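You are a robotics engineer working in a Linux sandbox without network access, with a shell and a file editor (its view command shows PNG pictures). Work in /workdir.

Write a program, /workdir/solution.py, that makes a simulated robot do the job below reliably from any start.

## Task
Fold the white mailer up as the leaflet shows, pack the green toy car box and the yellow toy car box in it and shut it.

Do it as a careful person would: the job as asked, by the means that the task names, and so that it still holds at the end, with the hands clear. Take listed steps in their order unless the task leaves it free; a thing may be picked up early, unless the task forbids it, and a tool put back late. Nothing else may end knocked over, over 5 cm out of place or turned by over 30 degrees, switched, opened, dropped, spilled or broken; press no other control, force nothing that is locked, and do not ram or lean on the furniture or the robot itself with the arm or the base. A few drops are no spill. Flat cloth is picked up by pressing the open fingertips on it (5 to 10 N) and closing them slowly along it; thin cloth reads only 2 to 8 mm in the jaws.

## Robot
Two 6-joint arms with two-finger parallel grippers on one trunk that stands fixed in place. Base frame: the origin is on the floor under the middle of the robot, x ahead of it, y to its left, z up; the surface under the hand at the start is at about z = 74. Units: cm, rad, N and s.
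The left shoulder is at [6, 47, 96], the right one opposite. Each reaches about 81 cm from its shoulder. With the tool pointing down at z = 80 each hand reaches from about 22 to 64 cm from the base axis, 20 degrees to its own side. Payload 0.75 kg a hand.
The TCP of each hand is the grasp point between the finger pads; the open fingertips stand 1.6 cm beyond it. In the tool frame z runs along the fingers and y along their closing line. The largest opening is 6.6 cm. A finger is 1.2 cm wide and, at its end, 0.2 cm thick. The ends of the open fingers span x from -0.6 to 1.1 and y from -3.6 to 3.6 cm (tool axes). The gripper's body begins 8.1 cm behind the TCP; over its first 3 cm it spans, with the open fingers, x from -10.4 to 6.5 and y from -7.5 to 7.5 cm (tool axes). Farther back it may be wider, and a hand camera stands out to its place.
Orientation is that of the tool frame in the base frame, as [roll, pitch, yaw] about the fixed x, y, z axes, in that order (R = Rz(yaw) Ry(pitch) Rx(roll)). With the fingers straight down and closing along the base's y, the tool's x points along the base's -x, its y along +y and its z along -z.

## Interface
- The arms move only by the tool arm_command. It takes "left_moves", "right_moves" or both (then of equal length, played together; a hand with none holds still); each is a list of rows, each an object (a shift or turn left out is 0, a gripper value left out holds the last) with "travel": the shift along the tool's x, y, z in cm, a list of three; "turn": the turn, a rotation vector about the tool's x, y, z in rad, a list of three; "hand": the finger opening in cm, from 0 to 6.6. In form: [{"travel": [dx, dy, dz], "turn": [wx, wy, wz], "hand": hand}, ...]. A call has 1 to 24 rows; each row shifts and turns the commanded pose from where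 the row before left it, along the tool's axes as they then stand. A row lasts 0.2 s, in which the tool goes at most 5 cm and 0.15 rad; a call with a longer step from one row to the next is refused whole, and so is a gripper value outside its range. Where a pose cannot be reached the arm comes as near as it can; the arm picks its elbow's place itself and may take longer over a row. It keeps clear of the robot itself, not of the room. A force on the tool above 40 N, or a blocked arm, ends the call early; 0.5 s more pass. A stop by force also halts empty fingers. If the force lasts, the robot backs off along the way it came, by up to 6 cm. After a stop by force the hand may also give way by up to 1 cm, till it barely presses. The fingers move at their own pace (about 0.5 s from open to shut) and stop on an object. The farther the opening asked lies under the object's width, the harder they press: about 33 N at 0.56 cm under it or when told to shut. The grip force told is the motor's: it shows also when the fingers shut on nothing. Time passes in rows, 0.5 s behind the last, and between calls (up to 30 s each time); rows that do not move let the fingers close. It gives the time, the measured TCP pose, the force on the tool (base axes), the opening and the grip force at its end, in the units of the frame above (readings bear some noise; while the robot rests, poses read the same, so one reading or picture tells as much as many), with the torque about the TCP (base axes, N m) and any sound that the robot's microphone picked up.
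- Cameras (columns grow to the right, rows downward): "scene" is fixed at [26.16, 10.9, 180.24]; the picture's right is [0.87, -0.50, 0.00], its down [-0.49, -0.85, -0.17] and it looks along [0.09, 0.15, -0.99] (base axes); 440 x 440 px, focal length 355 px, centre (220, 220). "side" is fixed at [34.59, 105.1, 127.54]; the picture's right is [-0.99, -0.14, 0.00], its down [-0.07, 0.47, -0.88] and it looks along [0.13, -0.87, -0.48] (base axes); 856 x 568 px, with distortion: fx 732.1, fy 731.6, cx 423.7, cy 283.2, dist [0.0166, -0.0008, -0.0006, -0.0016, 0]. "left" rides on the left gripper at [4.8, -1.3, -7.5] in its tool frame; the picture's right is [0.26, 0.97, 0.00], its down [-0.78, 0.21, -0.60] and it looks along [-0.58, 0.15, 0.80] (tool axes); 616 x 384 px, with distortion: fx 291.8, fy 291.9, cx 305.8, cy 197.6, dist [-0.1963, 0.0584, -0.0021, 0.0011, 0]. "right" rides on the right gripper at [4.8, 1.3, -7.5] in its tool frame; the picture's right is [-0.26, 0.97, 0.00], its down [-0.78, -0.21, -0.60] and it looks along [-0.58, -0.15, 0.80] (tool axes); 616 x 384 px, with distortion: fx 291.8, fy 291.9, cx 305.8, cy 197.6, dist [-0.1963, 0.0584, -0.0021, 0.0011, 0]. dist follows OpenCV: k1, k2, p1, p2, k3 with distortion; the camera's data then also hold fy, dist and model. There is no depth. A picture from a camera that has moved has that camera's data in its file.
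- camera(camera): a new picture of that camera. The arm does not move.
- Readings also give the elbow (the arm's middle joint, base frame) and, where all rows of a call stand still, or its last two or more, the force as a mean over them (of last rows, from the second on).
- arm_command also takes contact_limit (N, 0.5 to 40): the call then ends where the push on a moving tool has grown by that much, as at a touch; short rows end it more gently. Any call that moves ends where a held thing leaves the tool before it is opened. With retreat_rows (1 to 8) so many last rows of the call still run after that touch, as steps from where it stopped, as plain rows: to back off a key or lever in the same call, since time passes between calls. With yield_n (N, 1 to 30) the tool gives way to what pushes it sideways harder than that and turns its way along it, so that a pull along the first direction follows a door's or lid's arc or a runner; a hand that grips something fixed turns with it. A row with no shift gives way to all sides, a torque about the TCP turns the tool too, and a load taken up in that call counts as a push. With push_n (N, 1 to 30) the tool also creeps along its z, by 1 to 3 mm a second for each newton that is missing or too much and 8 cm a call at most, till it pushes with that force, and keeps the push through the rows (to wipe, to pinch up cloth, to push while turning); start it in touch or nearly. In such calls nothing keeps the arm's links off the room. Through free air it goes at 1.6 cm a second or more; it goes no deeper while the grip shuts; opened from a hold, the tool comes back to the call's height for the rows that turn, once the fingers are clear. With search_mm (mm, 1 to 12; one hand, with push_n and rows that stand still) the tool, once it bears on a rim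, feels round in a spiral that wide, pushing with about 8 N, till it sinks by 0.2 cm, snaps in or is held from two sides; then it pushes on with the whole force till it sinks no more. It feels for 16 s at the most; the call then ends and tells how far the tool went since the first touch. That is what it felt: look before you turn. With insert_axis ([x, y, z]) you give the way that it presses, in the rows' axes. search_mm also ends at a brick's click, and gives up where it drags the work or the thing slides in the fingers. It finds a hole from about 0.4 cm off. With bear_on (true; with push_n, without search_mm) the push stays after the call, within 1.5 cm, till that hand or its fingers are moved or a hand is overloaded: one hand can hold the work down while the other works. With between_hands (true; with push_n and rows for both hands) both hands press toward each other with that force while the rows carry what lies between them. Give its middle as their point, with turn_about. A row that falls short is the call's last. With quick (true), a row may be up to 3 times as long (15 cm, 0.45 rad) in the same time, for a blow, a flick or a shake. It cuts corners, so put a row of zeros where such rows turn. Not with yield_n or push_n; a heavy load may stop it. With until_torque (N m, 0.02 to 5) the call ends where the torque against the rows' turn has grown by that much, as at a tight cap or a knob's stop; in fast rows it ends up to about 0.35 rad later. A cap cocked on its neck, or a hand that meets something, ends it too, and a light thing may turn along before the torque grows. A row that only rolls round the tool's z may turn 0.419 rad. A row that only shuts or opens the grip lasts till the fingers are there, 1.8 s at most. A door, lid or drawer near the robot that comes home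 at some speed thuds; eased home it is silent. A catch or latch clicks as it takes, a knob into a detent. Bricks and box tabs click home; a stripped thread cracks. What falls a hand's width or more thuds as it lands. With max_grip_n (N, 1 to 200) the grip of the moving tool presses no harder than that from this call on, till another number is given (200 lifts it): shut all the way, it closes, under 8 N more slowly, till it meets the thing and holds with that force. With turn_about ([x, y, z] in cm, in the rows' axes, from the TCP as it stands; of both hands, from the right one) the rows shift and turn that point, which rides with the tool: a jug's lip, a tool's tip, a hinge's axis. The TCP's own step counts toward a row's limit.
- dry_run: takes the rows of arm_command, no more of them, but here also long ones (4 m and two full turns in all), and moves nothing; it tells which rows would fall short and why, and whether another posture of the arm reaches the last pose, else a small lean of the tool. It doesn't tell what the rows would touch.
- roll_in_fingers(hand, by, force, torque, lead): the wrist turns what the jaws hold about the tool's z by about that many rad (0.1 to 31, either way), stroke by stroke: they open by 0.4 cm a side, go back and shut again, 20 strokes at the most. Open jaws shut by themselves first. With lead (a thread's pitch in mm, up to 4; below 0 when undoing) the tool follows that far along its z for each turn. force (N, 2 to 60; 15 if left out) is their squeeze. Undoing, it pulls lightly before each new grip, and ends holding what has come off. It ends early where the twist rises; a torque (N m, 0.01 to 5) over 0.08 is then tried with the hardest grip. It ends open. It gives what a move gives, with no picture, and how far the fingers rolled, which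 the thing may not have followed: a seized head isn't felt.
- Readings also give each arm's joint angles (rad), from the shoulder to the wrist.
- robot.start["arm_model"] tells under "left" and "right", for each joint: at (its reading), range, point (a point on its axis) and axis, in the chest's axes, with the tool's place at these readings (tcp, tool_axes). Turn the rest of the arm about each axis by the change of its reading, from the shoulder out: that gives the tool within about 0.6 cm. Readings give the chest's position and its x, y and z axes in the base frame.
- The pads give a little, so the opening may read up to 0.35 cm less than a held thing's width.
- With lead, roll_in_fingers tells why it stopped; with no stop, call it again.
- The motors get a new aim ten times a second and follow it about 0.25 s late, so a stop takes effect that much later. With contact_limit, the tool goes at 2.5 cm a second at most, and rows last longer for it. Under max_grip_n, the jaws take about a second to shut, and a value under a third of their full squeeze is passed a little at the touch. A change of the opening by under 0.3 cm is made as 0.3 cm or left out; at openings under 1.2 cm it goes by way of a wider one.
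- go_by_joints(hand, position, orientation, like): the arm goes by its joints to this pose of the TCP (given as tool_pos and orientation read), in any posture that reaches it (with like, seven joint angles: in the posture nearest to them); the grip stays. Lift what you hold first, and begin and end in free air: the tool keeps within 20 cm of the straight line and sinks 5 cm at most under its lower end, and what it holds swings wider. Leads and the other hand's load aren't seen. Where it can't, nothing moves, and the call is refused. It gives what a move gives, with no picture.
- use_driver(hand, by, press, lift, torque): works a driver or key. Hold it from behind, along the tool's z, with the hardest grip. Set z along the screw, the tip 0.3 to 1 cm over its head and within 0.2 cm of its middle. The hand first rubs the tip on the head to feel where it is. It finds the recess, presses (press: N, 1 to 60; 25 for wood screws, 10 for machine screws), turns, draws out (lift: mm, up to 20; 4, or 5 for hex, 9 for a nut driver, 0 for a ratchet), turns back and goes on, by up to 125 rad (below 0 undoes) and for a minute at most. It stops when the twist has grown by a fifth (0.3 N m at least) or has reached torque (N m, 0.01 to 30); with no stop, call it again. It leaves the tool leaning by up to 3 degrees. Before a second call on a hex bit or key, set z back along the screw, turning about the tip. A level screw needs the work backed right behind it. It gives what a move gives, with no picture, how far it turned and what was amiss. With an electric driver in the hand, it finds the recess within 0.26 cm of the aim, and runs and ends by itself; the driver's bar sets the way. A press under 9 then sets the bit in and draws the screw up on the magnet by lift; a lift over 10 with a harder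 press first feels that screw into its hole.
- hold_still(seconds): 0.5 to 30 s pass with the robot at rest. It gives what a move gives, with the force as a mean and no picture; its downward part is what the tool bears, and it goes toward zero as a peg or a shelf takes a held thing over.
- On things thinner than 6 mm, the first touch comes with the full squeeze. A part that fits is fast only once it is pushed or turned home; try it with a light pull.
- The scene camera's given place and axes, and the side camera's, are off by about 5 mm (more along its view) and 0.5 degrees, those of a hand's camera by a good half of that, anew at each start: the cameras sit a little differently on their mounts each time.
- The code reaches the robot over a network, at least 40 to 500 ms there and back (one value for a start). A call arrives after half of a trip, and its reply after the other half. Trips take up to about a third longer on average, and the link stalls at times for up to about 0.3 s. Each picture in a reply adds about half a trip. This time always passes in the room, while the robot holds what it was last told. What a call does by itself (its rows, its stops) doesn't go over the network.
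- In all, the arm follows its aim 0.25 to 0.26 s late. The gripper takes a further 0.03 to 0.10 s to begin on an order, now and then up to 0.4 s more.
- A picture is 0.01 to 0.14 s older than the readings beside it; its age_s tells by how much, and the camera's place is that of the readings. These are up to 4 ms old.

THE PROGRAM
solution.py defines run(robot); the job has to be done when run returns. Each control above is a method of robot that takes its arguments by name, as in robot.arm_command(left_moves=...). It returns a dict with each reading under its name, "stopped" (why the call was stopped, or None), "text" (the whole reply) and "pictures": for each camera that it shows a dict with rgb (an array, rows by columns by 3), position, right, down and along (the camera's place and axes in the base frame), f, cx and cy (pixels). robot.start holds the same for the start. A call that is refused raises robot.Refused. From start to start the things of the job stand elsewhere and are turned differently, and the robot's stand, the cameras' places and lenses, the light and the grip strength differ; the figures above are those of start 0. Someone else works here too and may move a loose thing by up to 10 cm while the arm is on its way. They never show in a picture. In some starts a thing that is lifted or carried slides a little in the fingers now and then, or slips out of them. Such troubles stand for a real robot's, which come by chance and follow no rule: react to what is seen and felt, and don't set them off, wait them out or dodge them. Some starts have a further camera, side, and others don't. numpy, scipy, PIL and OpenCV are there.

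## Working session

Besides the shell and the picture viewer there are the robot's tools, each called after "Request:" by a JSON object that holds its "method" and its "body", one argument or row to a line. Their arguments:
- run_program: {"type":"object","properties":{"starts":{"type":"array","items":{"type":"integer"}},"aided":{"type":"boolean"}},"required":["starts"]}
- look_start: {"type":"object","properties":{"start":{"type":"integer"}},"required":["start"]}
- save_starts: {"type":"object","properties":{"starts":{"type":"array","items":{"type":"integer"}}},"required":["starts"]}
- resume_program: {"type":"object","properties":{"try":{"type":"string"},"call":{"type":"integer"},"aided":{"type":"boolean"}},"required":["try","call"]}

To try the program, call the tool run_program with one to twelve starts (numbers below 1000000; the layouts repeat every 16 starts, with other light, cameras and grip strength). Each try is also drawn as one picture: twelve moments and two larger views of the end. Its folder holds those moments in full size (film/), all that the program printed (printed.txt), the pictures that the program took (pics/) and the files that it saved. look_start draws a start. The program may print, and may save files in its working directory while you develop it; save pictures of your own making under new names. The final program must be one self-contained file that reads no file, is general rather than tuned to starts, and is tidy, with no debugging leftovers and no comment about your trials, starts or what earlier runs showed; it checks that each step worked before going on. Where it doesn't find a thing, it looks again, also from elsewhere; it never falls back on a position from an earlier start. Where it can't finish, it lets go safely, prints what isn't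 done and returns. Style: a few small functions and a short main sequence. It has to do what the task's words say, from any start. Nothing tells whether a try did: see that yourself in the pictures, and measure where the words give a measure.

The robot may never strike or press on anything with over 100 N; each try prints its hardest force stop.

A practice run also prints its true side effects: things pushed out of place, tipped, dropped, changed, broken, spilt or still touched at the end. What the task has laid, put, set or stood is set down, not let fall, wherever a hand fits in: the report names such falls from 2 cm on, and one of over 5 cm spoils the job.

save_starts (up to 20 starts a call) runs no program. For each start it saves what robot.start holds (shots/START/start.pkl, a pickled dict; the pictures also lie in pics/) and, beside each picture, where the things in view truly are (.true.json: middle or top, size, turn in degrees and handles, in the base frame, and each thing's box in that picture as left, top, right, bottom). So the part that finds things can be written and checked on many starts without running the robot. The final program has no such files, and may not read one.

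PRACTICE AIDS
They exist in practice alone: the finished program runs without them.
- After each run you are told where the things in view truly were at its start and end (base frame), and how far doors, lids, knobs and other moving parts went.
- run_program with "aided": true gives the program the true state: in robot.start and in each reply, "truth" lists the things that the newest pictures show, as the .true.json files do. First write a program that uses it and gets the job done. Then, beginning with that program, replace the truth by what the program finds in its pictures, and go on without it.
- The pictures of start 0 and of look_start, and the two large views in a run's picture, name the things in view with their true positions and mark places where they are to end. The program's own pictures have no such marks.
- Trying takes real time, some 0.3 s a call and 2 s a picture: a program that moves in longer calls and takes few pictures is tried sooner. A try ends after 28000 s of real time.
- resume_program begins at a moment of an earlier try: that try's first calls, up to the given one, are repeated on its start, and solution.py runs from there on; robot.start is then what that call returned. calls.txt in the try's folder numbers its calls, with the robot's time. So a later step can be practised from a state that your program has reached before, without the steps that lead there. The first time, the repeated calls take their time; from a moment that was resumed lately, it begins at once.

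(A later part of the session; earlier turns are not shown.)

```bash
cd /workdir; cat src/a_core.py
```

```text
"""Fold the white mailer, pack the two toy car boxes in it and shut it."""
import re
from collections import namedtuple
from contextlib import suppress
from functools import partial

import cv2
import numpy as np
from scipy.ndimage import gaussian_filter, map_coordinates
from scipy.optimize import least_squares
from scipy.spatial.distance import cdist
from scipy.spatial.transform import Rotation

TABLE = 74.0
X, Y, Z = np.eye(3)


class Failure(Exception):
    """A step that could not be done."""


# ---------------------------------------------------------------- geometry

def unit(v):
    return np.asarray(v, float) / np.linalg.norm(v)


def turn(axis, degrees):
    return cv2.Rodrigues(np.asarray(axis, float) * np.radians(degrees))[0]


def rotvec(R):
    return Rotation.from_matrix(R).as_rotvec()


def spin(vector):
    return cv2.Rodrigues(np.asarray(vector, float))[0]


def aim(fingers, camera):
    """Tool axes with the fingers along one direction and the hand's camera toward another."""
    z = unit(fingers)
    y = unit(np.cross(z, camera))
    return np.column_stack([np.cross(y, z), y, z])


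def camera_axes(picture):
    return Rotation.from_matrix(np.column_stack([picture[key] for key in ("right", "down", "along")])).as_matrix()


class Frame:
    """Axes on the table: u to the mailer's right, v to its back, w up; `side` -1 mirrors u."""

    def __init__(self, x, y, yaw, side=1):
        self.place, self.side = np.array([x, y, yaw], float), side
        self.origin = np.array([x, y, TABLE])
        self.axes = turn(Z, yaw) @ np.diag([side, 1.0, 1.0])

    def __call__(self, point):
        return self.origin + np.asarray(point, float) @ self.axes.T

    def local(self, point):
        return (point - self.origin) @ self.axes

    def seen_by(self, arm):
        """The same axes with u pointing to that arm's side."""
        return Frame(*self.place, arm.side)

    def pose(self, point, fingers, camera, grip=0.0, finger=None, force=None):
        """Fingertips at a point; with `finger`, the one that lies that way is put there."""
        R = aim(self.axes @ fingers, self.axes @ camera)
        tip = self(point)
        if finger is not None:
            tip = tip - R[:, 1] * np.sign(R[:, 1] @ self.axes @ finger) * grip / 2
        return Pose(tip, R, grip, None if force is None else self.axes @ force)


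def down(lean, toward=0.0):
    """Direction of fingers whose hand leans by `lean` degrees, to u (toward = 0) or to v (90)."""
    return -turn(Z, toward) @ turn(Y, lean) @ Z


# ---------------------------------------------------------------- arms

SHOULDER = np.array([6.0, -47.0, 96.0])
JOINT_AXES = [Z, Y, Y, Z, Y, Z]
LINKS = np.array([[0, 0, 0], [5.955, 0, 30], [0, 0, 30], [0, 0, 0], [0, 0, 0], [0, 0, 19.97]])
JOINT_LOW = np.array([-3.054, -1.815, 0.035, -3.054, -1.833, -3.054])
JOINT_HIGH = np.array([3.054, 1.222, 3.107, 3.054, 2.199, 3.054])
POSTURE = np.array([0.8, 0.5, 1.2, 0, 1.5, 0])          # the wrist's usual branch
FLIPPED = POSTURE * [1, 1, 1, 1, -1, 1]
STIFFNESS = np.array([85, 300, 250, 30, 66, 20.0])      # N m / rad
SAG = np.radians([0, 2.35, 1.4, 3, 5, 0])               # per unit of gravity load
FRICTION = np.radians([0.22, 0, 0.3, 0.13, 0.15, 0.25])
LOAD_FRICTION = np.radians([0, 1.3, 1.0, 0, 0, 0])
TIP = 1.6                                               # fingertips beyond the TCP
OPEN = 6.6
FINGER = np.array([[x * k, y, z] for k in (1, -1) for x, y, z in [   # corners, from the tip of its pad
    (0.6, 0, 0), (0.6, 0.25, 0), (2.9, 0.4, -6.3), (2.9, 2.7, -6.3), (2, 0.6, -9.3), (2, 2.7, -9.3)]])
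PALM = np.array([[x, y * k, z] for k in (1, -1) for x, y, z in [     # corners, from the fingertips
    (1.8, 7.5, -9.3), (-1.8, 7.5, -9.3), (1.8, 7.5, -12), (-1.8, 7.5, -12), (6.5, 2.5, -8.8), (6.5, 2.5, -11.2),
    (-10.4, 2.3, -11), (-10.4, 2.3, -15.5), (-6, 2.3, -11)]])
CUBE = np.array([[x, y, z] for x in (1, -1) for y in (1, -1) for z in (1, -1)])
PLATFORM = 16.9, 83.0                                   # face and top of the robot's own base

# Fingertips, tool axes, opening and the push wanted there; with a posture, the way there goes by the joints.
Pose = namedtuple("Pose", "tip R grip force posture", defaults=(None, None, None))


def chain(q):
    """TCP pose of the right arm, with the place and axis of each joint."""
    p, R, places, axes = SHOULDER, np.eye(3), [], []
    for angle, axis, link in zip(q, JOINT_AXES, LINKS):
        places.append(p)
        axes.append(R @ axis)
        R = R @ spin(axis * angle)
        p = p + R @ link
    return p, R, np.array(places), np.array(axes)


def solve_chain(p, R, near):
    """Joint angles of the right arm for a TCP pose, in the posture nearest to `near`."""
    wrist = p - R @ LINKS[5] - SHOULDER
    upper, fore, kink = np.linalg.norm(LINKS[1]), LINKS[2, 2], np.arctan2(LINKS[1, 0], LINKS[1, 2])
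    bend = np.arccos(np.clip((wrist @ wrist - upper ** 2 - fore ** 2) / (2 * upper * fore), -1, 1))
    waist = np.arctan2(wrist[1], wrist[0])
    lift = np.arctan2(np.hypot(*wrist[:2]), wrist[2]) - np.arctan2(fore * np.sin(bend), upper + fore * np.cos(bend))
    W = (spin(Z * waist) @ spin(Y * (lift + bend))).T @ R
    roll, pitch, twist = np.arctan2(W[1, 2], W[0, 2]), np.arccos(np.clip(W[2, 2], -1, 1)), np.arctan2(W[2, 1], -W[2, 0])
    options = [np.array([waist, lift - kink, bend + kink, roll + k * np.pi, pitch * (1 - 2 * k), twist + k * np.pi])
               for k in (0, 1)]
    options = [near + (q - near + np.pi) % (2 * np.pi) - np.pi for q in options]
    return min(options, key=lambda q: np.abs(q - near) @ [0, 0, 0, 1, 3, 0.3])


class Arm:
    """One arm: where its fingertips truly are, and what to command to bring them somewhere.

    The left arm is the mirror image of the right one. `offset` holds the errors of the joint
    readings; sag, friction and the wanted push are fed forward through the joints' stiffness.
    """

    def __init__(self, name, reply):
        self.name = name
        self.side = 1 if name == "right" else -1
        self.mirror = np.diag([1.0, self.side, 1.0])
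        self.home = np.array([36, 5 - 22 * self.side, TABLE + 14])
        self.offset = np.zeros(6)
        self.mount = np.zeros(6)
        self.bias = np.zeros(6)
        self.slip = np.zeros(6)
        self.push = np.zeros(3)
        self.read(reply)
        self.resync()
        (p, R), picture = self.read_pose, reply["pictures"][name]
        self.lens_axes, self.lens_place = R.T @ camera_axes(picture), R.T @ (picture["position"] - p)

    def forward(self, q):
        p, R = chain(q)[:2]
        return self.mirror @ p, self.mirror @ R @ self.mirror

    def inverse(self, p, R, near):
        return solve_chain(self.mirror @ p, self.mirror @ R @ self.mirror, near)

    def read(self, reply):
        get = lambda key: np.array(reply[f"{self.name}_{key}"], float)
        self.read_pose = get("tool_pos"), Rotation.from_euler("xyz", get("orientation")).as_matrix()
        self.q = np.delete(get("joint angles"), 2)
        exact = self.inverse(*self.read_pose, self.q)
        if np.abs(exact - self.q).max() < 0.01:
            self.q = exact
        self.force, self.moment = get("contact_force"), get("moment")
        self.width, self.squeeze = float(get("width")), float(get("gripper_force"))

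    def true_pose(self, q):
        p, R = self.forward(q + self.offset)
        return Pose(p + TIP * R[:, 2], R)

    @property
    def now(self):
        return self.true_pose(self.q)

    @property
    def goal(self):
        return self.true_pose(self.aimed)

    def lens(self, q):
        """Axes and place of the hand's camera."""
        p, R = self.forward(q + self.offset)
        return R @ spin(self.mount[:3]) @ self.lens_axes, p + R @ (self.lens_place + self.mount[3:])

    def hulls(self):
        """Corners of the arm's parts: both fingers, then the rest."""
        (tip, R), joints = self.now[:2], chain(self.q + self.offset)[2] @ self.mirror
        fingers = [tip + (FINGER + self.width / 2 * Y) * [1, k, 1] @ R.T for k in (1, -1)]
        line = [*joints[1:4], tip - 12 * R[:, 2]]
        return fingers + [tip + PALM @ R.T] + [np.r_[a + 3.3 * CUBE, b + 3.3 * CUBE] for a, b in zip(line, line[1:])]

    @property
    def posture(self):
        """The branch that the wrist is in now."""
        return self.aimed * [1, 1, 1, 0.9, 1, 0]

    def joints_for(self, pose, near):
        return self.inverse(pose.tip - TIP * pose.R[:, 2], pose.R, near + self.offset) - self.offset

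    def lead(self, q, slip, push):
        """How far the command has to run ahead of the joints."""
        p, R, places, axes = chain(q)
        lever = lambda point: np.cross(axes, point - places)
        joint = np.arange(6)
        load = -(0.5 * (joint < 2) * lever(places[2])[:, 2] + (joint < 3) * lever(places[3])[:, 2]
                 + np.cross(axes, R @ [-1, 0, 9])[:, 2]) / 100
        torque = lever(p + TIP * R[:, 2]) @ (self.mirror @ push) / 100
        return -SAG * load + slip * (FRICTION + LOAD_FRICTION * np.abs(load)) + torque / STIFFNESS

    def resync(self):
        """Estimate the commanded pose from the readings, as needed after a stopped call."""
        p, R, places, axes = chain(self.q)
        torque = np.cross(axes, p - places) @ (self.mirror @ self.force) / 100
        torque += axes @ (self.side * self.mirror @ self.moment)
        self.aimed, self.slip, self.bias, self.push = self.q, np.zeros(6), np.zeros(6), np.zeros(3)
        self.command = self.q + self.lead(self.q, self.slip, self.push) - torque / STIFFNESS

    def learn(self):
        """In free air, take up what is left between aim and reading."""
        rest = self.command - self.q - self.lead(self.q, self.slip, self.push)
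        if np.abs(rest).max() > 0.03:
            self.resync()
        else:
            self.bias, self.aimed = rest, self.q

    def rows_needed(self, last, goal, speed):
        (q, _, push), start = last, self.true_pose(last[0])
        rows = [np.linalg.norm(goal.tip - start.tip) / (0.2 * speed), np.linalg.norm(rotvec(start.R.T @ goal.R)) / 0.1,
                np.linalg.norm(push - (0 if goal.force is None else goal.force)) / max(5, speed - 10)]
        if goal.posture is not None:
            rows.append(np.abs(self.joints_for(goal, goal.posture) - q) @ [14, 14, 12, 7.5, 7.5, 7.5])
        return max(1, int(np.ceil(max(rows) - 1e-6)))

    def leg(self, last, goal, count):
        """Joint angles, opening and push for `count` rows from the last ones to a pose."""
        (q0, _, push0), start = last, self.true_pose(last[0])
        push1 = np.zeros(3) if goal.force is None else np.asarray(goal.force, float)
        q, swing, track = q0, rotvec(start.R.T @ goal.R), []
        for t in np.arange(1, count + 1) / count:
            if goal.posture is None:
                q = self.joints_for(Pose(start.tip + t * (goal.tip - start.tip), start.R @ spin(t * swing)), q)
            else:
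                q = q0 + t * (self.joints_for(goal, goal.posture) - q0)
            if 2.98 < abs(q[5]) < 3.2:
                q[5] = np.sign(q[5]) * 2.98
            if not within_reach(q):
                raise Failure(f"the {self.name} arm cannot reach {goal.tip.round()}")
            track.append((q, goal.grip, push0 + t * (push1 - push0)))
        return track

    def row(self, q, grip, push):
        """The next row of arm_command, which brings the joints to q."""
        self.slip = np.clip(self.slip + (q - self.aimed) / 0.0015, -1, 1)
        p0, R0 = self.forward(self.command)
        self.aimed, self.push = q, push
        p1, R1 = self.forward(q + self.bias + self.lead(q, self.slip, push))
        shift, swing = p1 - p0, rotvec(R0.T @ R1)
        share = 1 / max(1, np.linalg.norm(shift) / 4.9, np.linalg.norm(swing) / 0.147)
        self.command = self.inverse(p0 + share * shift, R0 @ spin(share * swing), q)
        row = {"travel": (share * R0.T @ shift).tolist(), "turn": (share * swing).tolist()}
        return row if grip is None else dict(row, hand=float(grip))


def within_reach(q, margin=0.05):
    return bool((q > JOINT_LOW + margin).all() and (q < JOINT_HIGH - margin).all() and q[2] > 0.4)


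def clear_of_platform(pose):
    corners = pose.tip + np.r_[PALM, FINGER + 3.3 * Y, -FINGER * [1, 1, -1] - 3.3 * Y] @ pose.R.T
    return bool(((corners[:, 0] > PLATFORM[0] + 2) | (corners[:, 2] > PLATFORM[1] + 3.5)).all())


class Rig:
    """Both arms of the robot, moved by way points of their true fingertips."""

    def __init__(self, robot):
        self.robot = robot
        self.left, self.right = Arm("left", robot.start), Arm("right", robot.start)
        self.arms = self.left, self.right
        scene = robot.start["pictures"]["scene"]
        self.scene_pose = camera_axes(scene), np.array(scene["position"], float)
        self.reply, self.clicks = robot.start, 0

    def move(self, ways, speed=15.0, go_on=lambda: True):
        """Move each arm of `ways` through its poses, the arms keeping step.

        Card that slides off a finger reads as a lost grip and stops the call, so a way is resumed a few times.
        """
        ways, patience = {arm: [way] if isinstance(way, Pose) else list(way) for arm, way in ways.items()}, 4
        while True:
            tracks, legs = self.plan(ways, speed)
            row = self.play(tracks)
            if row is None:
                return
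            short = "out of reach" in self.reply["text"]
            if short and all(np.linalg.norm(arm.now.tip - way[-1].tip) < 0.8 for arm, way in ways.items()):
                return
            patience -= 1 if "left the tool" in self.reply["text"] else 2
            if patience < 0 or not go_on():
                raise Failure(f"a move was cut short ({self.reply['stopped'] or 'out of reach'})")
            ways = {arm: way[min(legs[row] + short, len(way) - 1):] for arm, way in ways.items()}

    def plan(self, ways, speed):
        """Joint angles, opening and push of each arm for each row, and the way point that each row heads for."""
        tracks, legs = {arm: [(arm.aimed, None, arm.push)] for arm in ways}, []
        for k in range(max(map(len, ways.values()))):
            goals = {arm: way[min(k, len(way) - 1)] for arm, way in ways.items()}
            count = max(arm.rows_needed(tracks[arm][-1], goal, speed) for arm, goal in goals.items())
            legs += [k] * count
            for arm, goal in goals.items():
                tracks[arm] += arm.leg(tracks[arm][-1], goal, count)
        return {arm: track[1:] for arm, track in tracks.items()}, legs

    def play(self, tracks):
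        """Send the tracks; gives the row at which they were stopped, or None."""
        for start in range(0, len(next(iter(tracks.values()))), 24):
            moves = {f"{arm.name}_moves": [arm.row(*step) for step in track[start:start + 24]]
                     for arm, track in tracks.items()}
            if not self.send(tracks, **moves):
                row = re.search(r"in row (\d+)|: row (\d+)", self.reply["text"])
                return start + (max(int(row[1] or row[2]) - 1, 0) if row else 0)
        return None

    def send(self, arms, **arguments):
        """One call of arm_command; False if it ended early."""
        try:
            reply = self.robot.arm_command(**arguments)
        except self.robot.Refused as refusal:
            for arm in arms:
                arm.resync()
            raise Failure(f"a move was refused ({refusal})") from refusal
        for arm in self.arms:
            arm.read(reply)
        self.reply, self.clicks = reply, self.clicks + str(reply.get("heard")).count("click")
        whole = not reply["stopped"] and "out of reach" not in reply["text"]
        for arm in () if whole else self.arms:
            arm.resync()
        return whole

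    def swing(self, poses, posture=POSTURE):
        """Go by the joints to poses in free air."""
        self.move({arm: pose._replace(posture=posture) for arm, pose in poses.items()})

    def travel(self, poses, clear=12.0, exact=True, posture=POSTURE, before_descent=None):
        """Rise to `clear` above the table, go over to the poses and come down; wide turns are made at the side."""
        high = lambda pose: Pose(np.r_[pose.tip[:2], max(pose.tip[2], TABLE + clear)], pose.R, pose.grip)
        low = {arm: high(arm.goal) for arm in poses if arm.goal.tip[2] < TABLE + clear - 0.3}
        if low:
            self.move(low)
        turning = [arm for arm, pose in poses.items() if np.abs(arm.joints_for(pose, posture) - arm.aimed).max() > 0.8]
        if turning:
            self.move({arm: Pose(arm.home, arm.goal.R, posture=arm.posture) for arm in turning})
            self.swing({arm: Pose(arm.home, poses[arm].R, poses[arm].grip) for arm in turning}, posture)
        self.swing({arm: high(pose) for arm, pose in poses.items()}, posture)
        for arm in poses:
            arm.learn()
        if before_descent:
            before_descent()
        if exact:
            self.move(poses)
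            self.settle(poses, 0.25)

    def settle(self, poses, tolerance=0.12):
        """Move to poses in free air and correct until the fingertips are there."""
        for _ in range(3):
            poses = {arm: pose for arm, pose in poses.items() if np.linalg.norm(arm.now.tip - pose.tip) > tolerance}
            if not poses:
                break
            for arm in poses:
                arm.learn()
            self.move(poses)

    def insist(self, arm, pose):
        """Against a load, aim beyond a pose by what the fingertips fell short."""
        extra = np.zeros(3)
        for _ in range(2):
            extra = np.clip(extra + pose.tip - arm.now.tip, -1.5, 1.5)
            if self.play(self.plan({arm: [pose._replace(tip=pose.tip + extra)]}, 3)[0]) is not None:
                break

    def grip(self, arm, width, squeeze=200):
        self.send([arm], **{f"{arm.name}_moves": [{"hand": float(width)}]}, max_grip_n=squeeze)

    def look(self, arm=None):
        """A new view from a hand's camera, or from the scene camera."""
        name = arm.name if arm else "scene"
        picture = self.robot.camera(camera=name)["pictures"][name]
        hulls = [hull for other in self.arms for hull in other.hulls()[:2 if other is arm else None]]
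        return View(picture, *(arm.lens(arm.q) if arm else self.scene_pose), hulls)
```

```bash
cd /workdir; cat src/b_model.py src/c_sight.py
```

```text
# ---------------------------------------------------------------- the mailer

CARD = 0.28
Panel = namedtuple("Panel", "parent hinge out outline")


def cut_pattern():
    """Each panel of the flat blank: what it hangs on, where, which way it lies, and its outline."""
    both = lambda half: half + [(-u, v) for u, v in half[::-1]]
    along = lambda half: half + [(u, -v) for u, v in half[::-1]]
    ear = [(8.49, 5.6), (12.92, 5.6), (13.4, 6.05), (13.4, 9.62), (10.9, 11.04), (8.49, 11.2)]
    panels = {
        "base": Panel(None, 0, X, both([(8.83, -5.4), (8.83, 5.4)])),
        "front wall": Panel("base", 5.4, -Y, both([(0.55, -10.5), (1.08, -11.41), (8.49, -11.41), (8.49, -5.4)])),
        "back wall": Panel("base", 5.4, Y, both([(8.49, 5.4), (8.49, 11.5)])),
        "lid": Panel("back wall", 11.5, Y, both([(7.7, 11.5), (7.7, 21.9)])),
        "tuck": Panel("lid", 21.9, Y, both([(7.24, 21.9), (7.24, 25.4), (6.94, 26.32), (6.24, 27.09), (5.25, 27.43)])),
    }
    for hand, side in (("right", 1), ("left", -1)):
        for name, parent, hinge, outline in [
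            ("front ear", "front wall", 8.49, [(u, -v) for u, v in ear]),
            ("back ear", "back wall", 8.49, ear),
            ("wing", "lid", 7.7, [(7.7, 11.7), (9.0, 11.95), (10.3, 12.8), (11.6, 14.2), (12.86, 16.15), (12.86, 19.42), (7.7, 21.22)]),
            ("outer wall", "base", 8.83, along([(8.83, 5.49), (14.95, 5.49)])),
            ("wall top", f"{hand} outer wall", 14.95, along([(14.95, 5.09), (15.61, 5.06)])),
            ("inner wall", f"{hand} wall top", 15.61, along([(15.61, 5.06), (21.31, 4.78), (21.31, 3.7), (21.6, 3.6), (21.6, 1.9), (21.31, 1.8)])),
        ]:
            panels[f"{hand} {name}"] = Panel(parent, hinge, side * X, [(side * u, v) for u, v in outline])
    return panels


PANELS = cut_pattern()


def place_panels(folds):
    """Rotation and shift of each panel in the mailer's axes, for fold angles in degrees."""
    placed = {"base": (np.eye(3), np.zeros(3))}
    for name, panel in list(PANELS.items())[1:]:
        R, shift = placed[panel.parent]
        pivot, fold = panel.hinge * panel.out + CARD / 2 * Z, turn(np.cross(panel.out, Z), folds.get(name, 0.0))
        placed[name] = R @ fold, shift + R @ (pivot - fold @ pivot)
    return placed


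# ---------------------------------------------------------------- seeing

NAMES = list(PANELS)
FREE_TABLE = (17.5, 65.0), (-45.0, 66.0)
CELL = 0.05


def on_free_table(points):
    low, high = np.transpose(FREE_TABLE)
    return ((points[..., :2] > low) & (points[..., :2] < high)).all(-1)


def pattern_cells(points):
    return np.clip((np.asarray(points)[..., :2] + 30) / CELL, 0, 1199)


def pattern_map():
    """The number of the panel at each place of the flat blank."""
    cells = np.full((1200, 1200), -1, np.int16)
    for index, panel in enumerate(PANELS.values()):
        cv2.fillPoly(cells, [pattern_cells(panel.outline).astype(np.int32)], index)
    return cells


def pattern_edges(step=0.45):
    """Points along each panel's outline: the panel's number, the point and the outward direction."""
    rows = []
    for index, panel in enumerate(PANELS.values()):
        outline = np.array(panel.outline)
        sense = np.sign(cv2.contourArea(outline.astype(np.float32), True))
        for a, b in zip(outline, np.roll(outline, -1, axis=0)):
            count, (du, dv) = max(1, round(np.linalg.norm(b - a) / step)), sense * unit(b - a)
            rows += [[index, *(a + (b - a) * (k + 0.5) / count), CARD / 2, dv, -du, 0] for k in range(count)]
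    rows = np.array(rows)
    return rows[:, 0].astype(int), rows[:, 1:4], rows[:, 4:]


PATTERN = pattern_map()
EDGE_PANEL, EDGE_POINT, EDGE_OUT = pattern_edges()


class Shape:
    """The mailer's panels in the room."""

    def __init__(self, frame, folds):
        placed = place_panels(folds).values()
        self.R = np.array([frame.axes @ R for R, _ in placed])
        self.shift = frame([shift for _, shift in placed])

    def world(self, panel, points):
        return np.einsum("...ij,...j->...i", self.R[panel], points) + self.shift[panel]

    def outlines(self):
        return [self.world(k, np.array([[u, v, CARD / 2] for u, v in PANELS[name].outline])) for k, name in enumerate(NAMES)]

    def cast(self, eye, points):
        """The first panel on the ray from the eye through each point (-1: none), and how far beyond the point."""
        start = np.einsum("kji,kj->ki", self.R, eye - self.shift)
        rays = np.einsum("kji,nj->nki", self.R, points - eye)
        share = (np.where(start[:, 2] > CARD / 2, CARD, 0) - start[:, 2]) / (rays[..., 2] + 1e-9)
        cells = pattern_cells(start + share[..., None] * rays).astype(int)
        share[(PATTERN[cells[..., 1], cells[..., 0]] != np.arange(len(NAMES))) | (share < 0)] = 99
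        return np.where(share.min(1) < 99, share.argmin(1), -1), (share.min(1) - 1) * np.linalg.norm(points - eye, axis=1)


class View:
    """A picture with the camera's axes (columns of R) and place; parts of the robot are masked out."""

    def __init__(self, picture, R, eye, hulls=()):
        self.R, self.eye = R, eye
        self.focal = np.array([picture["f"], picture.get("fy", picture["f"])])
        self.centre, self.dist = np.array([picture["cx"], picture["cy"]]), picture.get("dist", np.zeros(5))
        self.rgb = gaussian_filter(np.asarray(picture["rgb"], np.float32), (0.7, 0.7, 0)) + 4
        self.pale = np.minimum(self.rgb[..., 2] / self.rgb[..., 0], 1.1)          # wood is warm, card is not
        self.light = np.log(self.rgb.mean(2))
        self.hidden = np.zeros(self.pale.shape, np.uint8)
        for hull in hulls:
            self.hide(hull)

    def hide(self, corners):
        between = np.linspace(corners[:, None], corners[None], 12).reshape(-1, 3)
        between = between[self.ahead(between, 0.3)]
        if len(between) > 2:
            outline = cv2.convexHull(np.clip(self.project(between), -3000, 3000).astype(np.int32))
            cv2.fillPoly(self.hidden, [outline], 1)
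            cv2.polylines(self.hidden, [outline], True, 1, 12)

    def ahead(self, points, cosine=0.45):
        return (points - self.eye) @ self.R[:, 2] > cosine * np.linalg.norm(points - self.eye, axis=-1)

    def nudged(self, nudge):
        return spin(nudge[:3]) @ self.R, self.eye + nudge[3:]

    def project(self, points, nudge=None):
        R, eye = (self.R, self.eye) if nudge is None else self.nudged(nudge)
        local = (points - eye) @ R
        x, y = np.moveaxis(local[..., :2] / np.maximum(local[..., 2:], 1e-3), -1, 0)
        (k1, k2, p1, p2, k3), r2 = self.dist, x * x + y * y
        gain = 1 + r2 * (k1 + r2 * (k2 + r2 * k3))
        bent = [x * gain + 2 * p1 * x * y + p2 * (r2 + 2 * x * x), y * gain + p1 * (r2 + 2 * y * y) + 2 * p2 * x * y]
        return np.stack(bent, -1) * self.focal + self.centre

    def sample(self, layer, pixels, outside=np.nan):
        return map_coordinates(layer, [pixels[..., 1], pixels[..., 0]], np.float32, order=1, cval=outside)

    def on_plane(self, points, height=TABLE):
        """Where the rays through the points meet a level plane."""
        drop = np.maximum(self.eye[2] - points[..., 2:], 1e-3)
        return self.eye + (points - self.eye) * (self.eye[2] - height) / drop

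    def edges(self, shape):
        """The mailer's edges that this view shows: panel, point on it, normal in the picture, whether wood is behind."""
        panel, flat, out = EDGE_PANEL, EDGE_POINT, EDGE_OUT
        sight = self.eye - shape.world(panel, flat)
        sight /= np.linalg.norm(sight, axis=1, keepdims=True)
        facing = (sight * shape.R[panel, :, 2]).sum(1)
        flat = flat + np.sign(facing)[:, None] * CARD / 2 * Z
        at, inside = shape.world(panel, flat), shape.world(panel, flat - 0.2 * out)
        across = np.cross(shape.world(panel, flat + np.cross(out, Z)) - at, sight)
        across *= np.sign(((at - inside) * across).sum(1, keepdims=True)) / np.linalg.norm(across, axis=1, keepdims=True)
        pixel = self.project(at)
        tangent = self.project(shape.world(panel, flat + 0.02 * np.cross(out, Z))) - pixel
        normal = tangent[:, ::-1] * [1, -1] / (np.linalg.norm(tangent, axis=1, keepdims=True) + 1e-9)
        normal *= np.sign(((self.project(at + 0.02 * across) - pixel) * normal).sum(1, keepdims=True))
        beside, gap = shape.cast(self.eye, at + 0.55 * across)
        flush = (beside >= 0) & (np.abs((shape.R[beside, :, 2] * shape.R[panel, :, 2]).sum(1)) > 0.9) & (gap < 2.5)
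        wood = (beside < 0) & on_free_table(self.on_plane(at + across))
        seen = (shape.cast(self.eye, inside)[1] > -0.15) & ~flush & self.ahead(at) & (self.sample(self.hidden, pixel, 1) == 0)
        return panel[seen], flat[seen], pixel[seen], normal[seen], wood[seen]

    def contrast(self, pixel, normal, wood, offsets):
        """How much like an edge of card it looks at these offsets along the normals, from 0 to about 1."""
        line = pixel[:, None] + offsets[:, None] * normal[:, None]
        step = lambda layer: self.sample(layer, line - normal[:, None]) - self.sample(layer, line + normal[:, None])
        strength = np.where(wood[:, None], step(self.pale) / 0.16, np.abs(step(self.light)) / 0.22)
        return np.nan_to_num(strength) * (self.sample(self.hidden, line, 1) == 0)

    def match(self, shape, reach):
        """Edges of the mailer with the pixel where each is found, within `reach` pixels."""
        panel, flat, pixel, normal, wood = self.edges(shape)
        offsets = np.arange(-reach - 0.5, reach + 0.6, 0.5)
        strength = self.contrast(pixel, normal, wood, offsets)
        peaks = (strength[:, 1:-1] >= strength[:, :-2]) & (strength[:, 1:-1] > strength[:, 2:])
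        best = (np.minimum(strength[:, 1:-1], 1) * peaks * (1 - 0.4 * np.abs(offsets[1:-1]) / reach)).argmax(1)
        a, b, c = (strength[np.arange(len(best)), best + k] for k in range(3))
        offset = offsets[best + 1] + 0.25 * np.clip((a - c) / np.minimum(a - 2 * b + c, -1e-6), -1, 1)
        found = (b > 0.35) & peaks.any(1)
        weight = np.where(wood, 1.0, 0.5)
        return [array[found] for array in (panel, flat, pixel + offset[:, None] * normal, normal, weight)]

    def score(self, shape):
        """For each point of the mailer's edges about +0.5 if it is there and -0.5 if not, and its pixel."""
        _, _, pixel, normal, wood = self.edges(shape)
        strength = np.clip(self.contrast(pixel, normal, wood, np.linspace(-1.5, 1.5, 5)).max(1), 0, 1)
        return np.where(wood, strength - 0.45, 0.7 * (strength - 0.4)), pixel

    def evidence(self, shape):
        """The sum of the scores, in which points that crowd together share one vote."""
        score, pixel = self.score(shape)
        return (score / np.exp(-cdist(pixel, pixel, "sqeuclidean") / 6).sum(1)).sum()


def fit(views, slacks, place, folds, flaps, reaches, place_slack=5.0):
    """Adjust the mailer's place, the angles of `flaps` and the cameras' poses until the edges agree with the views.

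    Slacks tell how far each may be off (cameras: degrees, cm); gives the place and the folds.
    """
    slack = np.r_[[place_slack] * 3, [10.0] * len(flaps), np.ravel([[np.radians(a)] * 3 + [b] * 3 for a, b in slacks])]

    def unpack(z):
        x = np.zeros(len(slack))
        x[slack > 0] = z * slack[slack > 0]
        bent = {name: folds.get(name, 0.0) + change for name, change in zip(flaps, x[3:])}
        return place + x[:3], {**folds, **bent}, x[3 + len(flaps):].reshape(-1, 6)

    def errors(z, matches, scale):
        moved, bent, nudges = unpack(z)
        shape = Shape(Frame(*moved), bent)
        rows = [weight * np.arctan(((view.project(shape.world(panel, flat), nudge) - pixel) * normal).sum(1) / scale)
                for view, nudge, (panel, flat, pixel, normal, weight) in zip(views, nudges, matches)]
        return np.r_[np.concatenate(rows), z]

    z, poses = np.zeros((slack > 0).sum()), [(view.R, view.eye) for view in views]
    for reach in reaches:
        moved, bent, nudges = unpack(z)
        matches = []
        for view, nudge, pose in zip(views, nudges, poses):
            view.R, view.eye = view.nudged(nudge)
            matches.append(view.match(Shape(Frame(*moved), bent), reach))
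            view.R, view.eye = pose
        z = least_squares(errors, z, args=(matches, max(1.0, reach / 2.5)), max_nfev=8).x
    place, folds, nudges = unpack(z)
    for view, nudge in zip(views, nudges):
        view.R, view.eye = view.nudged(nudge)
    return place, folds


def table_map(view, layers, cell, height=TABLE):
    """Layers of the view as they lie over the free table, rows along x; what is not seen is nan."""
    x, y = (np.arange(low, high, cell) for low, high in FREE_TABLE)
    points = np.stack([*np.meshgrid(x, y, indexing="ij"), np.full((len(x), len(y)), height)], -1)
    pixels = view.project(points)
    seen = view.ahead(points) & (view.sample(view.hidden, pixels, 1) == 0)
    return np.array([np.where(seen, view.sample(layer, pixels), np.nan) for layer in layers])


def search(view, place, folds, yaws, cell=0.4):
    """The place on the table where the mailer's silhouette best covers what is pale."""
    pale = table_map(view, [view.pale], cell)[0]
    wood = np.nanmedian(pale)
    card = np.nan_to_num(np.clip((pale - wood) / 0.13 - 1.2, -1, 1))
    half, found = round(34 / cell), []
    card = np.pad(card, half).astype(np.float32)
    for yaw in yaws:
        mask = np.zeros((2 * half + 1,) * 2, np.uint8)
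        for outline in Shape(Frame(*place[:2], yaw), folds).outlines():
            cells = (view.on_plane(outline)[:, :2] - place[:2]) / cell + half
            cv2.fillPoly(mask, [np.round(cells[:, ::-1]).astype(np.int32)], 1)
        template = 2.0 * mask - cv2.dilate(mask, np.ones((9, 9), np.uint8))
        _, best, _, (column, row) = cv2.minMaxLoc(cv2.matchTemplate(card, template.astype(np.float32), cv2.TM_CCORR))
        found.append((best, FREE_TABLE[0][0] + row * cell, FREE_TABLE[1][0] + column * cell, yaw))
    return np.array(max(found)[1:])


CAR, COLOURS = np.array([8.5, 4.0, 1.8]), ("green", "yellow")


def paint_map(view, colour, cell, height):
    """Where that car box's paint shows, judged against the wood's own hue, and where nothing is seen."""
    red, green, blue = np.moveaxis(np.log(view.rgb + 12), 2, 0)
    hues = green - red, green - blue
    table = table_map(view, hues, 0.5)
    warm = table[1] - table[0] > 0.2
    wood = np.median(table[:, warm], axis=1) if warm.sum() > 400 else np.array([-0.17, 0.27])
    greener, yellower = table_map(view, hues, cell, height) - wood[:, None, None]
    if colour == "green":
        return (greener > 0.33) & (yellower > -0.3), np.isnan(greener)
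    return (yellower > 0.22) & (greener > -0.04) & (greener < 0.25), np.isnan(greener)


def paint_inside(view, colour, frame, cell=0.12):
    """The area of that car box's paint within the mailer's walls."""
    height = TABLE + CARD + CAR[2]
    points = np.argwhere(paint_map(view, colour, cell, height)[0]) * cell + np.array(FREE_TABLE)[:, 0]
    return (np.abs(frame.local(np.insert(points, 2, height, axis=1))[:, :2]) < [7.5, 4.6]).all(1).sum() * cell ** 2


def find_car(view, colour, floor=0.0, cell=0.12):
    """Place (x, y, yaw of its length) of a toy car box that lies `floor` above the table, or None."""
    height, square = TABLE + floor + CAR[2], lambda size: np.ones((size, size), np.uint8)
    paint, unseen = (mask.astype(np.uint8) for mask in paint_map(view, colour, cell, height))
    paint, unseen = cv2.morphologyEx(paint, cv2.MORPH_OPEN, square(2)), cv2.dilate(unseen, square(5), borderValue=1)
    _, blobs, stats, _ = cv2.connectedComponentsWithStats(cv2.dilate(paint, square(23)))
    ways, found = np.array([turn(Z, a)[:2, 0] for a in range(0, 360, 10)]), []
    for blob in np.flatnonzero(stats[1:, cv2.CC_STAT_AREA] * cell ** 2 > 22) + 1:
        cells = np.argwhere((blobs == blob) & (paint > 0))
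        points = cells * cell + np.array(FREE_TABLE)[:, 0]
        reach, middle = (points @ ways.T).max(0), points.mean(0)
        free = unseen[tuple(cells[(points @ ways.T).argmax(0)].T)] == 0

        def errors(place):
            corners = view.on_plane(Frame(*place)(CUBE * CAR / 2 + (floor + CAR[2] / 2) * Z), height)
            beyond = (corners[:, :2] @ ways.T).max(0) - reach
            return np.where(free, beyond, np.minimum(beyond, 0))

        if free.mean() > 0.45:
            best = min((least_squares(errors, [*middle, yaw], x_scale=[1, 1, 10], loss="soft_l1", f_scale=0.15)
                        for yaw in (0, 60, 120)), key=lambda result: result.cost)
            pixel = np.linalg.norm([*middle, height] - view.eye) / view.focal[0]
            if on_free_table(best.x):
                found.append((np.abs(best.fun[free]).mean() / (0.3 + 2.8 * pixel), list(best.x)))
    return np.array(min(found)[1]) if found and min(found)[0] < 1 else None
```

```bash
cd /workdir; cat src/d_mailer.py src/g_lid.py
```

```text
WORK = np.array([37.2, 5.0, -90.0])                     # where both arms reach all of the mailer
STANDING = WORK + [1.3, 0, 0], [1.8, 1.5, 4]            # the same with its walls up, and how far it may be off
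SHUTTING = np.array([37.2, 2.0, -90.0])                 # nearer to the right arm, which shuts the lid
LOOSE = [name for name in NAMES[1:] if "top" not in name and "inner" not in name]


class Mailer:
    """Where the mailer lies, how far each of its flaps is folded and what is in it, as last seen."""

    def __init__(self, rig):
        self.rig, self.place, self.folds, self.contents = rig, WORK, {}, set()

    @property
    def frame(self):
        return Frame(*self.place)

    @property
    def shape(self):
        return Shape(self.frame, self.folds)

    def locate(self):
        """Search the whole table for the flat blank, with the hands out of the way."""
        for u in (31, 36, 26):
            stand_clear(self.rig, u)
            view = self.rig.look()
            place = search(view, self.place, self.folds, np.arange(-270, 90, 4))
            self.place, _ = fit([view], [(0.1, 0.7)], place, self.folds, [], (6, 3, 2))
            score, _ = view.score(self.shape)
            if len(score) > 150 and score.mean() > 0.2:
                self.rig.scene_pose = view.R, view.eye
                return
        raise Failure("the mailer was not found")

    def track(self, view):
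        """The place that best explains a scene view: the last one, adjusted, or one found by a search."""
        found = self.place
        for _ in range(2):
            found = search(view, found, self.folds, found[2] + np.arange(-36, 37, 4))
        near, far = (fit([view], [(0, 0)], start, self.folds, [], (7, 4, 2))[0] for start in (self.place, found))
        return far if self.evidence([view], far, self.folds) > self.evidence([view], near, self.folds) + 4 else near

    @staticmethod
    def evidence(views, place, folds):
        return sum(view.evidence(Shape(Frame(*place), folds)) for view in views)

    def confirm(self):
        """Make sure, before a hand comes down, that the mailer still lies where it was."""
        view = self.rig.look()
        place = self.track(view)
        better = self.evidence([view], place, self.folds) > self.evidence([view], self.place, self.folds) + 4
        if better and (np.abs(place - self.place) > [1, 1, 4]).any():
            raise Failure("the mailer has moved")

    def inspect(self, expected=None, *scans):
        """Look at the mailer from above and, with the hands' cameras, from both sides."""
        rig = self.rig
        rig.travel({arm: Frame(*WORK, arm.side).pose([23, 0.5, 12], down(20), X, OPEN) for arm in rig.arms}, clear=9, exact=False)
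        self.measure([rig.look(arm) for arm in (None, *rig.arms)], expected or {}, scans)

    def measure(self, views, expected, scans):
        """Fit the place and the folds to views, the scene's first; each scan lists folds to be tried."""
        before = self.folds
        self.folds = max({**before, **expected}, before, key=lambda folds: self.evidence(views, self.place, folds))
        self.place = self.track(views[0])
        self.folds = {**before, **expected}
        for scan in scans:
            self.folds = max(({**self.folds, **folds} for folds in scan), key=lambda folds: self.evidence(views, self.place, folds))
        slacks = [(0, 0)] + [(0.4, 0.15)] * (len(views) - 1)
        self.place, self.folds = fit(views, slacks, self.place, self.folds, [name for name in LOOSE if name in self.folds], (4, 3, 2))

    def angle(self, name):
        return self.folds.get(name, 0.0)

    def lies_at(self, place, slack):
        return bool((np.abs(self.place - place) < slack).all())


def stand_clear(rig, u=31, cameras=(Y, -Y)):
    """Both hands go to the sides, high up, with the least turn of the wrist."""
    def aside(arm):
        poses = [Frame(*WORK, arm.side).pose([u, 6, 24], down(18, -90), camera, OPEN) for camera in cameras]
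        return min(poses, key=lambda pose: np.abs(arm.joints_for(pose, POSTURE) - arm.aimed).max())

    rig.swing({arm: aside(arm) for arm in rig.arms})


# ---------------------------------------------------------------- calibration

SURVEY = [  # fingertips, fingers and camera of the poses from which a hand sees the flat blank
    ([11, -3, 13], down(8), -Y),
    ([13, 3, 13], down(20), X),
    ([20, 0, 13], down(68, -10), Z),
    ([10, 6, 14], down(42), -X),
    ([10, 7, 12], down(18, -40), Y),
    ([12, 8, 9], down(50, -8), Y),
    ([11, -3, 7], down(48, 5), -Y),
    ([13, -6, 10], down(22, -95), X - 0.5 * Y),
]


def sight_blank(view, place):
    """Find the pose of a hand's camera from the flat blank; False if the blank is not made out."""
    shape = Shape(Frame(*place), {})
    _, _, pixel, normal, wood = view.edges(shape)
    shifts = np.mgrid[-56:57:4, -56:57:4].reshape(2, -1).T
    pale = np.where(view.hidden > 0, np.nan, view.pale)
    probe = lambda k: view.sample(pale, shifts[:, None] + (pixel + k * normal)[wood])
    right, below = shifts[sum(np.nansum(np.clip(probe(-k) - probe(k), -0.2, 0.2), 1) for k in (4, 9, 15)).argmax()]
    view.R = view.R @ spin(np.array([below, -right, 0]) / view.focal[0] / 1.1)
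    fit([view], [(8, 4)], place, {}, [], (18, 12, 8, 5, 3, 2), place_slack=0)
    score, _ = view.score(shape)
    return (score > 0).sum() > 70 and score.mean() > 0.12


def adjust(rig, sightings):
    """Fit the errors of the joint readings, of the cameras' mounts and of the scene camera to the sightings."""
    pivot = np.array([37, 10, TABLE])
    slack = np.r_[np.tile(np.r_[np.radians([3.0] * 6 + [0.35] * 3), [0.3] * 3], 2), np.radians(0.6), 1.2, 1.2, 0.05]

    def errors(z):
        x, rows = z * slack, []
        for arm, own in zip(rig.arms, x[:24].reshape(2, 12)):
            arm.offset, arm.mount = own[:6], own[6:]
        twist = spin(x[24] * Z)
        for arm, q, seen_axes, seen_place in sightings:
            (axes, place), tip = arm.lens(q), arm.true_pose(q).tip
            swing = twist @ seen_axes @ axes.T
            rows += [(pivot + twist @ (seen_place - pivot) + x[25:] + swing @ (tip - place) - tip) / 0.1, rotvec(swing) / 0.005]
        return np.r_[np.arcsinh(np.ravel(rows) / 2) * 2, z]

    z = least_squares(errors, np.zeros(len(slack))).x
    errors(z)
    x = z * slack
    moved = lambda R, p: (spin(x[24] * Z) @ R, pivot + spin(x[24] * Z) @ (p - pivot) + x[25:])
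    rig.scene_pose = moved(*rig.scene_pose)
    sightings[:] = [(arm, q, *moved(R, p)) for arm, q, R, p in sightings]


def calibrate(rig, mailer, poses, sightings):
    """Look at the blank with both hands from these poses; sightings count only if it has stayed in place."""
    for _ in range(3):
        place, new = mailer.place, []
        frame = Frame(WORK[0], np.clip(place[1], 5, 10), WORK[2])
        for pose in poses:
            rig.swing({arm: frame.seen_by(arm).pose(*pose, OPEN) for arm in rig.arms})
            views = {arm: rig.look(arm) for arm in rig.arms}
            new += [(arm, arm.q, view.R, view.eye) for arm, view in views.items() if sight_blank(view, place)]
        mailer.locate()
        if np.abs(mailer.place - place).max() < 0.4 and all(sum(row[0] is arm for row in new) > 1 for arm in rig.arms):
            sightings += new
            adjust(rig, sightings)
            return mailer.locate()
    raise Failure("the hands' cameras did not make out the mailer")


# ---------------------------------------------------------------- bringing the blank to the middle

def drag_blank(mailer, goal, push=16.0):
    """Slide the mailer toward a place with shut fingers pressed on it: one hand fetches it, two turn it."""
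    rig, place = mailer.rig, mailer.place
    if mailer.angle("back wall") < 20 and (abs(place[1] - goal[1]) > 6 or place[0] > 39):
        spots, goal = {rig.left if place[1] > goal[1] - 4 else rig.right: 0}, [36, goal[1], place[2]]
    else:
        spots = dict.fromkeys(rig.arms, 12.5)
    ways = {}
    for arm, u in spots.items():
        work = Frame(*WORK, arm.side)
        tips = np.array([Frame(*stage, arm.side)([u, 0, CARD]) for stage in np.linspace(place, goal, 8)])
        R = aim(work.axes @ down(25), -work.axes[:, 1])
        ways[arm] = [Pose(tip, R, 0.0, push * (0.38 * unit(step) - Z)) for tip, step in zip(tips, np.gradient(tips, axis=0))]
    rig.travel({arm: Pose(way[0].tip + 1.5 * Z, way[0].R, 0.0) for arm, way in ways.items()}, clear=8)
    rig.move({arm: way[0]._replace(force=-push * Z) for arm, way in ways.items()}, speed=2)
    rig.move(ways, speed=6)
    rig.move({arm: [Pose(arm.now.tip + rise * Z, arm.now.R) for rise in (0, 6)] for arm in ways})


# ---------------------------------------------------------------- shutting

LID = Crease(np.array([0, 5.4, 6.24]), Z, -Y, 15.4)


def fold_wing(mailer, arm, other, angle=160):
    """Sweep a wing in while the other hand holds the lid."""
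    rig, side = mailer.rig, mailer.frame.seen_by(arm)
    wing = Crease(np.array([7.7, 5.4, 11.8]), X, -Y, 9.5)
    at = lambda point, a, force=None: side.pose(point, down(70, ramp(a, [0, 150], [20, -22])), Z, force=force)
    path = [at(wing.point(a, 4.2, 0.35), a, wing.resistance(a, 4.2)) for a in steps(-25, angle, 15)]
    rig.travel({arm: at([19, 10, 13], 0)}, clear=12)
    take_lid(mailer, other)
    rig.move({arm: [at(wing.point(-30, 5), 0)] + path}, speed=6)
    rig.insist(arm, path[-1])
    rig.move({arm: path[-2:-8:-1] + [at([16, 0, 12], 80)]}, speed=8)


def tuck_crease(lid):
    return Crease(LID.point(lid, 10.4), LID.along(lid), LID.along(lid + 90), 14.5)


class Backstop(Holder):
    """A fingertip behind the back wall, so that the mailer cannot slide away."""

    def __init__(self, mailer, arm):
        self.rig, self.frame, self.arm = mailer.rig, mailer.frame, arm
        self.pose = self.at(0, 6.0)._replace(force=np.zeros(3))
        self.rig.travel({arm: self.at(13, 10)}, clear=8, before_descent=mailer.confirm)
        self.rig.move({arm: [self.at(3, 8), self.at(0, 6.5)]}, speed=8)
        self.rig.settle({arm: self.pose})

    def at(self, u, v):
        return self.frame.seen_by(self.arm).pose([u, v, 4.6], down(55, 30), Z - 0.3 * Y)

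    def leave(self):
        self.rig.move({self.arm: [self.at(2, 8.5), self.at(15, 11)]})


def crease_tuck(rig, arm, stop, angle=104):
    """Take the tuck flap by its side and bend it forward."""
    side = stop.frame.seen_by(arm)

    def at(t, u=5.6, grip=None, force=None):
        flap = tuck_crease(t / 8)
        return side.pose(flap.point(t, 3.0) + u * X, -np.sin(1.25) * X - np.cos(1.25) * flap.along(t), flap.along(t), grip, None, force)

    rig.travel({arm: at(0, 12, 4)}, clear=17)
    rig.move({arm: [at(0), at(0, grip=1.5)]}, speed=6)
    rig.grip(arm, 0)
    stop.against(arm, [at(t, force=t / 80 * Y - 2 * Z) for t in steps(0, angle)], speed=6)
    if not 0.08 < arm.width < 0.6:
        raise Failure("the tuck flap is not between the jaws")
    stop.against(arm, [at(t) for t in steps(angle, 58)], speed=6)
    rig.grip(arm, 2.5)
    rig.move({arm: at(58, 13)})


def shut_lid(rig, arm, stop, lid, tuck):
    """One fingertip folds the tuck flap on while the other backs the lid; together they carry it behind the front wall."""
    side = stop.frame.seen_by(arm)

    def jaws(point, tilt, grip, force=None, finger=-Y):
        return side.pose(point + 0.5 * X, turn(X, tilt) @ down(ramp(point[2], [9, 13.5, 18], [5, 28, 45])), X, grip, finger, force)

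    def pushing(lid, tuck, grip, tilt):
        flap = tuck_crease(lid)
        return jaws(flap.point(tuck, 4, 0.35), tilt, grip, flap.resistance(tuck, 4))

    def astride(lid, tuck, reach=3.6):
        a, b = tuck_crease(lid).point(tuck, reach, 0.2), LID.point(lid, 6.6, 0.2)
        tilt = np.degrees(np.arctan2(b[2] - a[2], b[1] - a[1]))
        force = 2.5 * LID.along(lid + tuck + 90) + ramp(lid, [35, 60], [2, 5]) * LID.along(lid + 90)
        return jaws(a, tilt, np.linalg.norm(a - b), force)

    later = lambda upright, half_shut: ramp(lid, [3, 55], [upright, half_shut])
    over, tilt = tuck_crease(lid).point(tuck, 4, later(1.5, 2.5)), later(0, 14)
    rig.travel({arm: jaws(over + 12 * X, tilt, OPEN)}, clear=17)
    rig.move({arm: jaws(over, tilt, OPEN)})
    path = [pushing(lid + 1, tuck + 2, OPEN, tilt), pushing(later(14, 59), 68, OPEN, tilt),
            pushing(later(17, 54), 85, OPEN, tilt - 3), pushing(later(18, 46), 98, 5.8, tilt - 6)]
    path += [astride(a, ramp(a, [24, 45], [110, 120]), ramp(a, [22, 56], [3.9, 3.4])) for a in steps(later(14, 38), 58)]
    stop.against(arm, path, speed=8)
    stop.against(arm, [astride(64, 116, 3.1), astride(71, 108, 2.7)], speed=3)
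    press = lambda lid, tilt, force: jaws(LID.point(lid, 6.6, 0.2), tilt, 5.2, force * LID.along(lid + 90), Y)
    stop.against(arm, [press(74, 20, 5)._replace(grip=4.8), press(77, 8, 5), press(83, -5, 5), press(90, -14, 5)], speed=3)
    rig.move({arm: press(90, -14, 12)})
    rig.move({arm: [press(90, -14, 2), press(60, -10, 0)]}, speed=4)
    rig.move({arm: [jaws(np.array([u, -6.5, 18.5]), 0, OPEN) for u in (0, 15)]}, speed=10)
    stop.leave()
```

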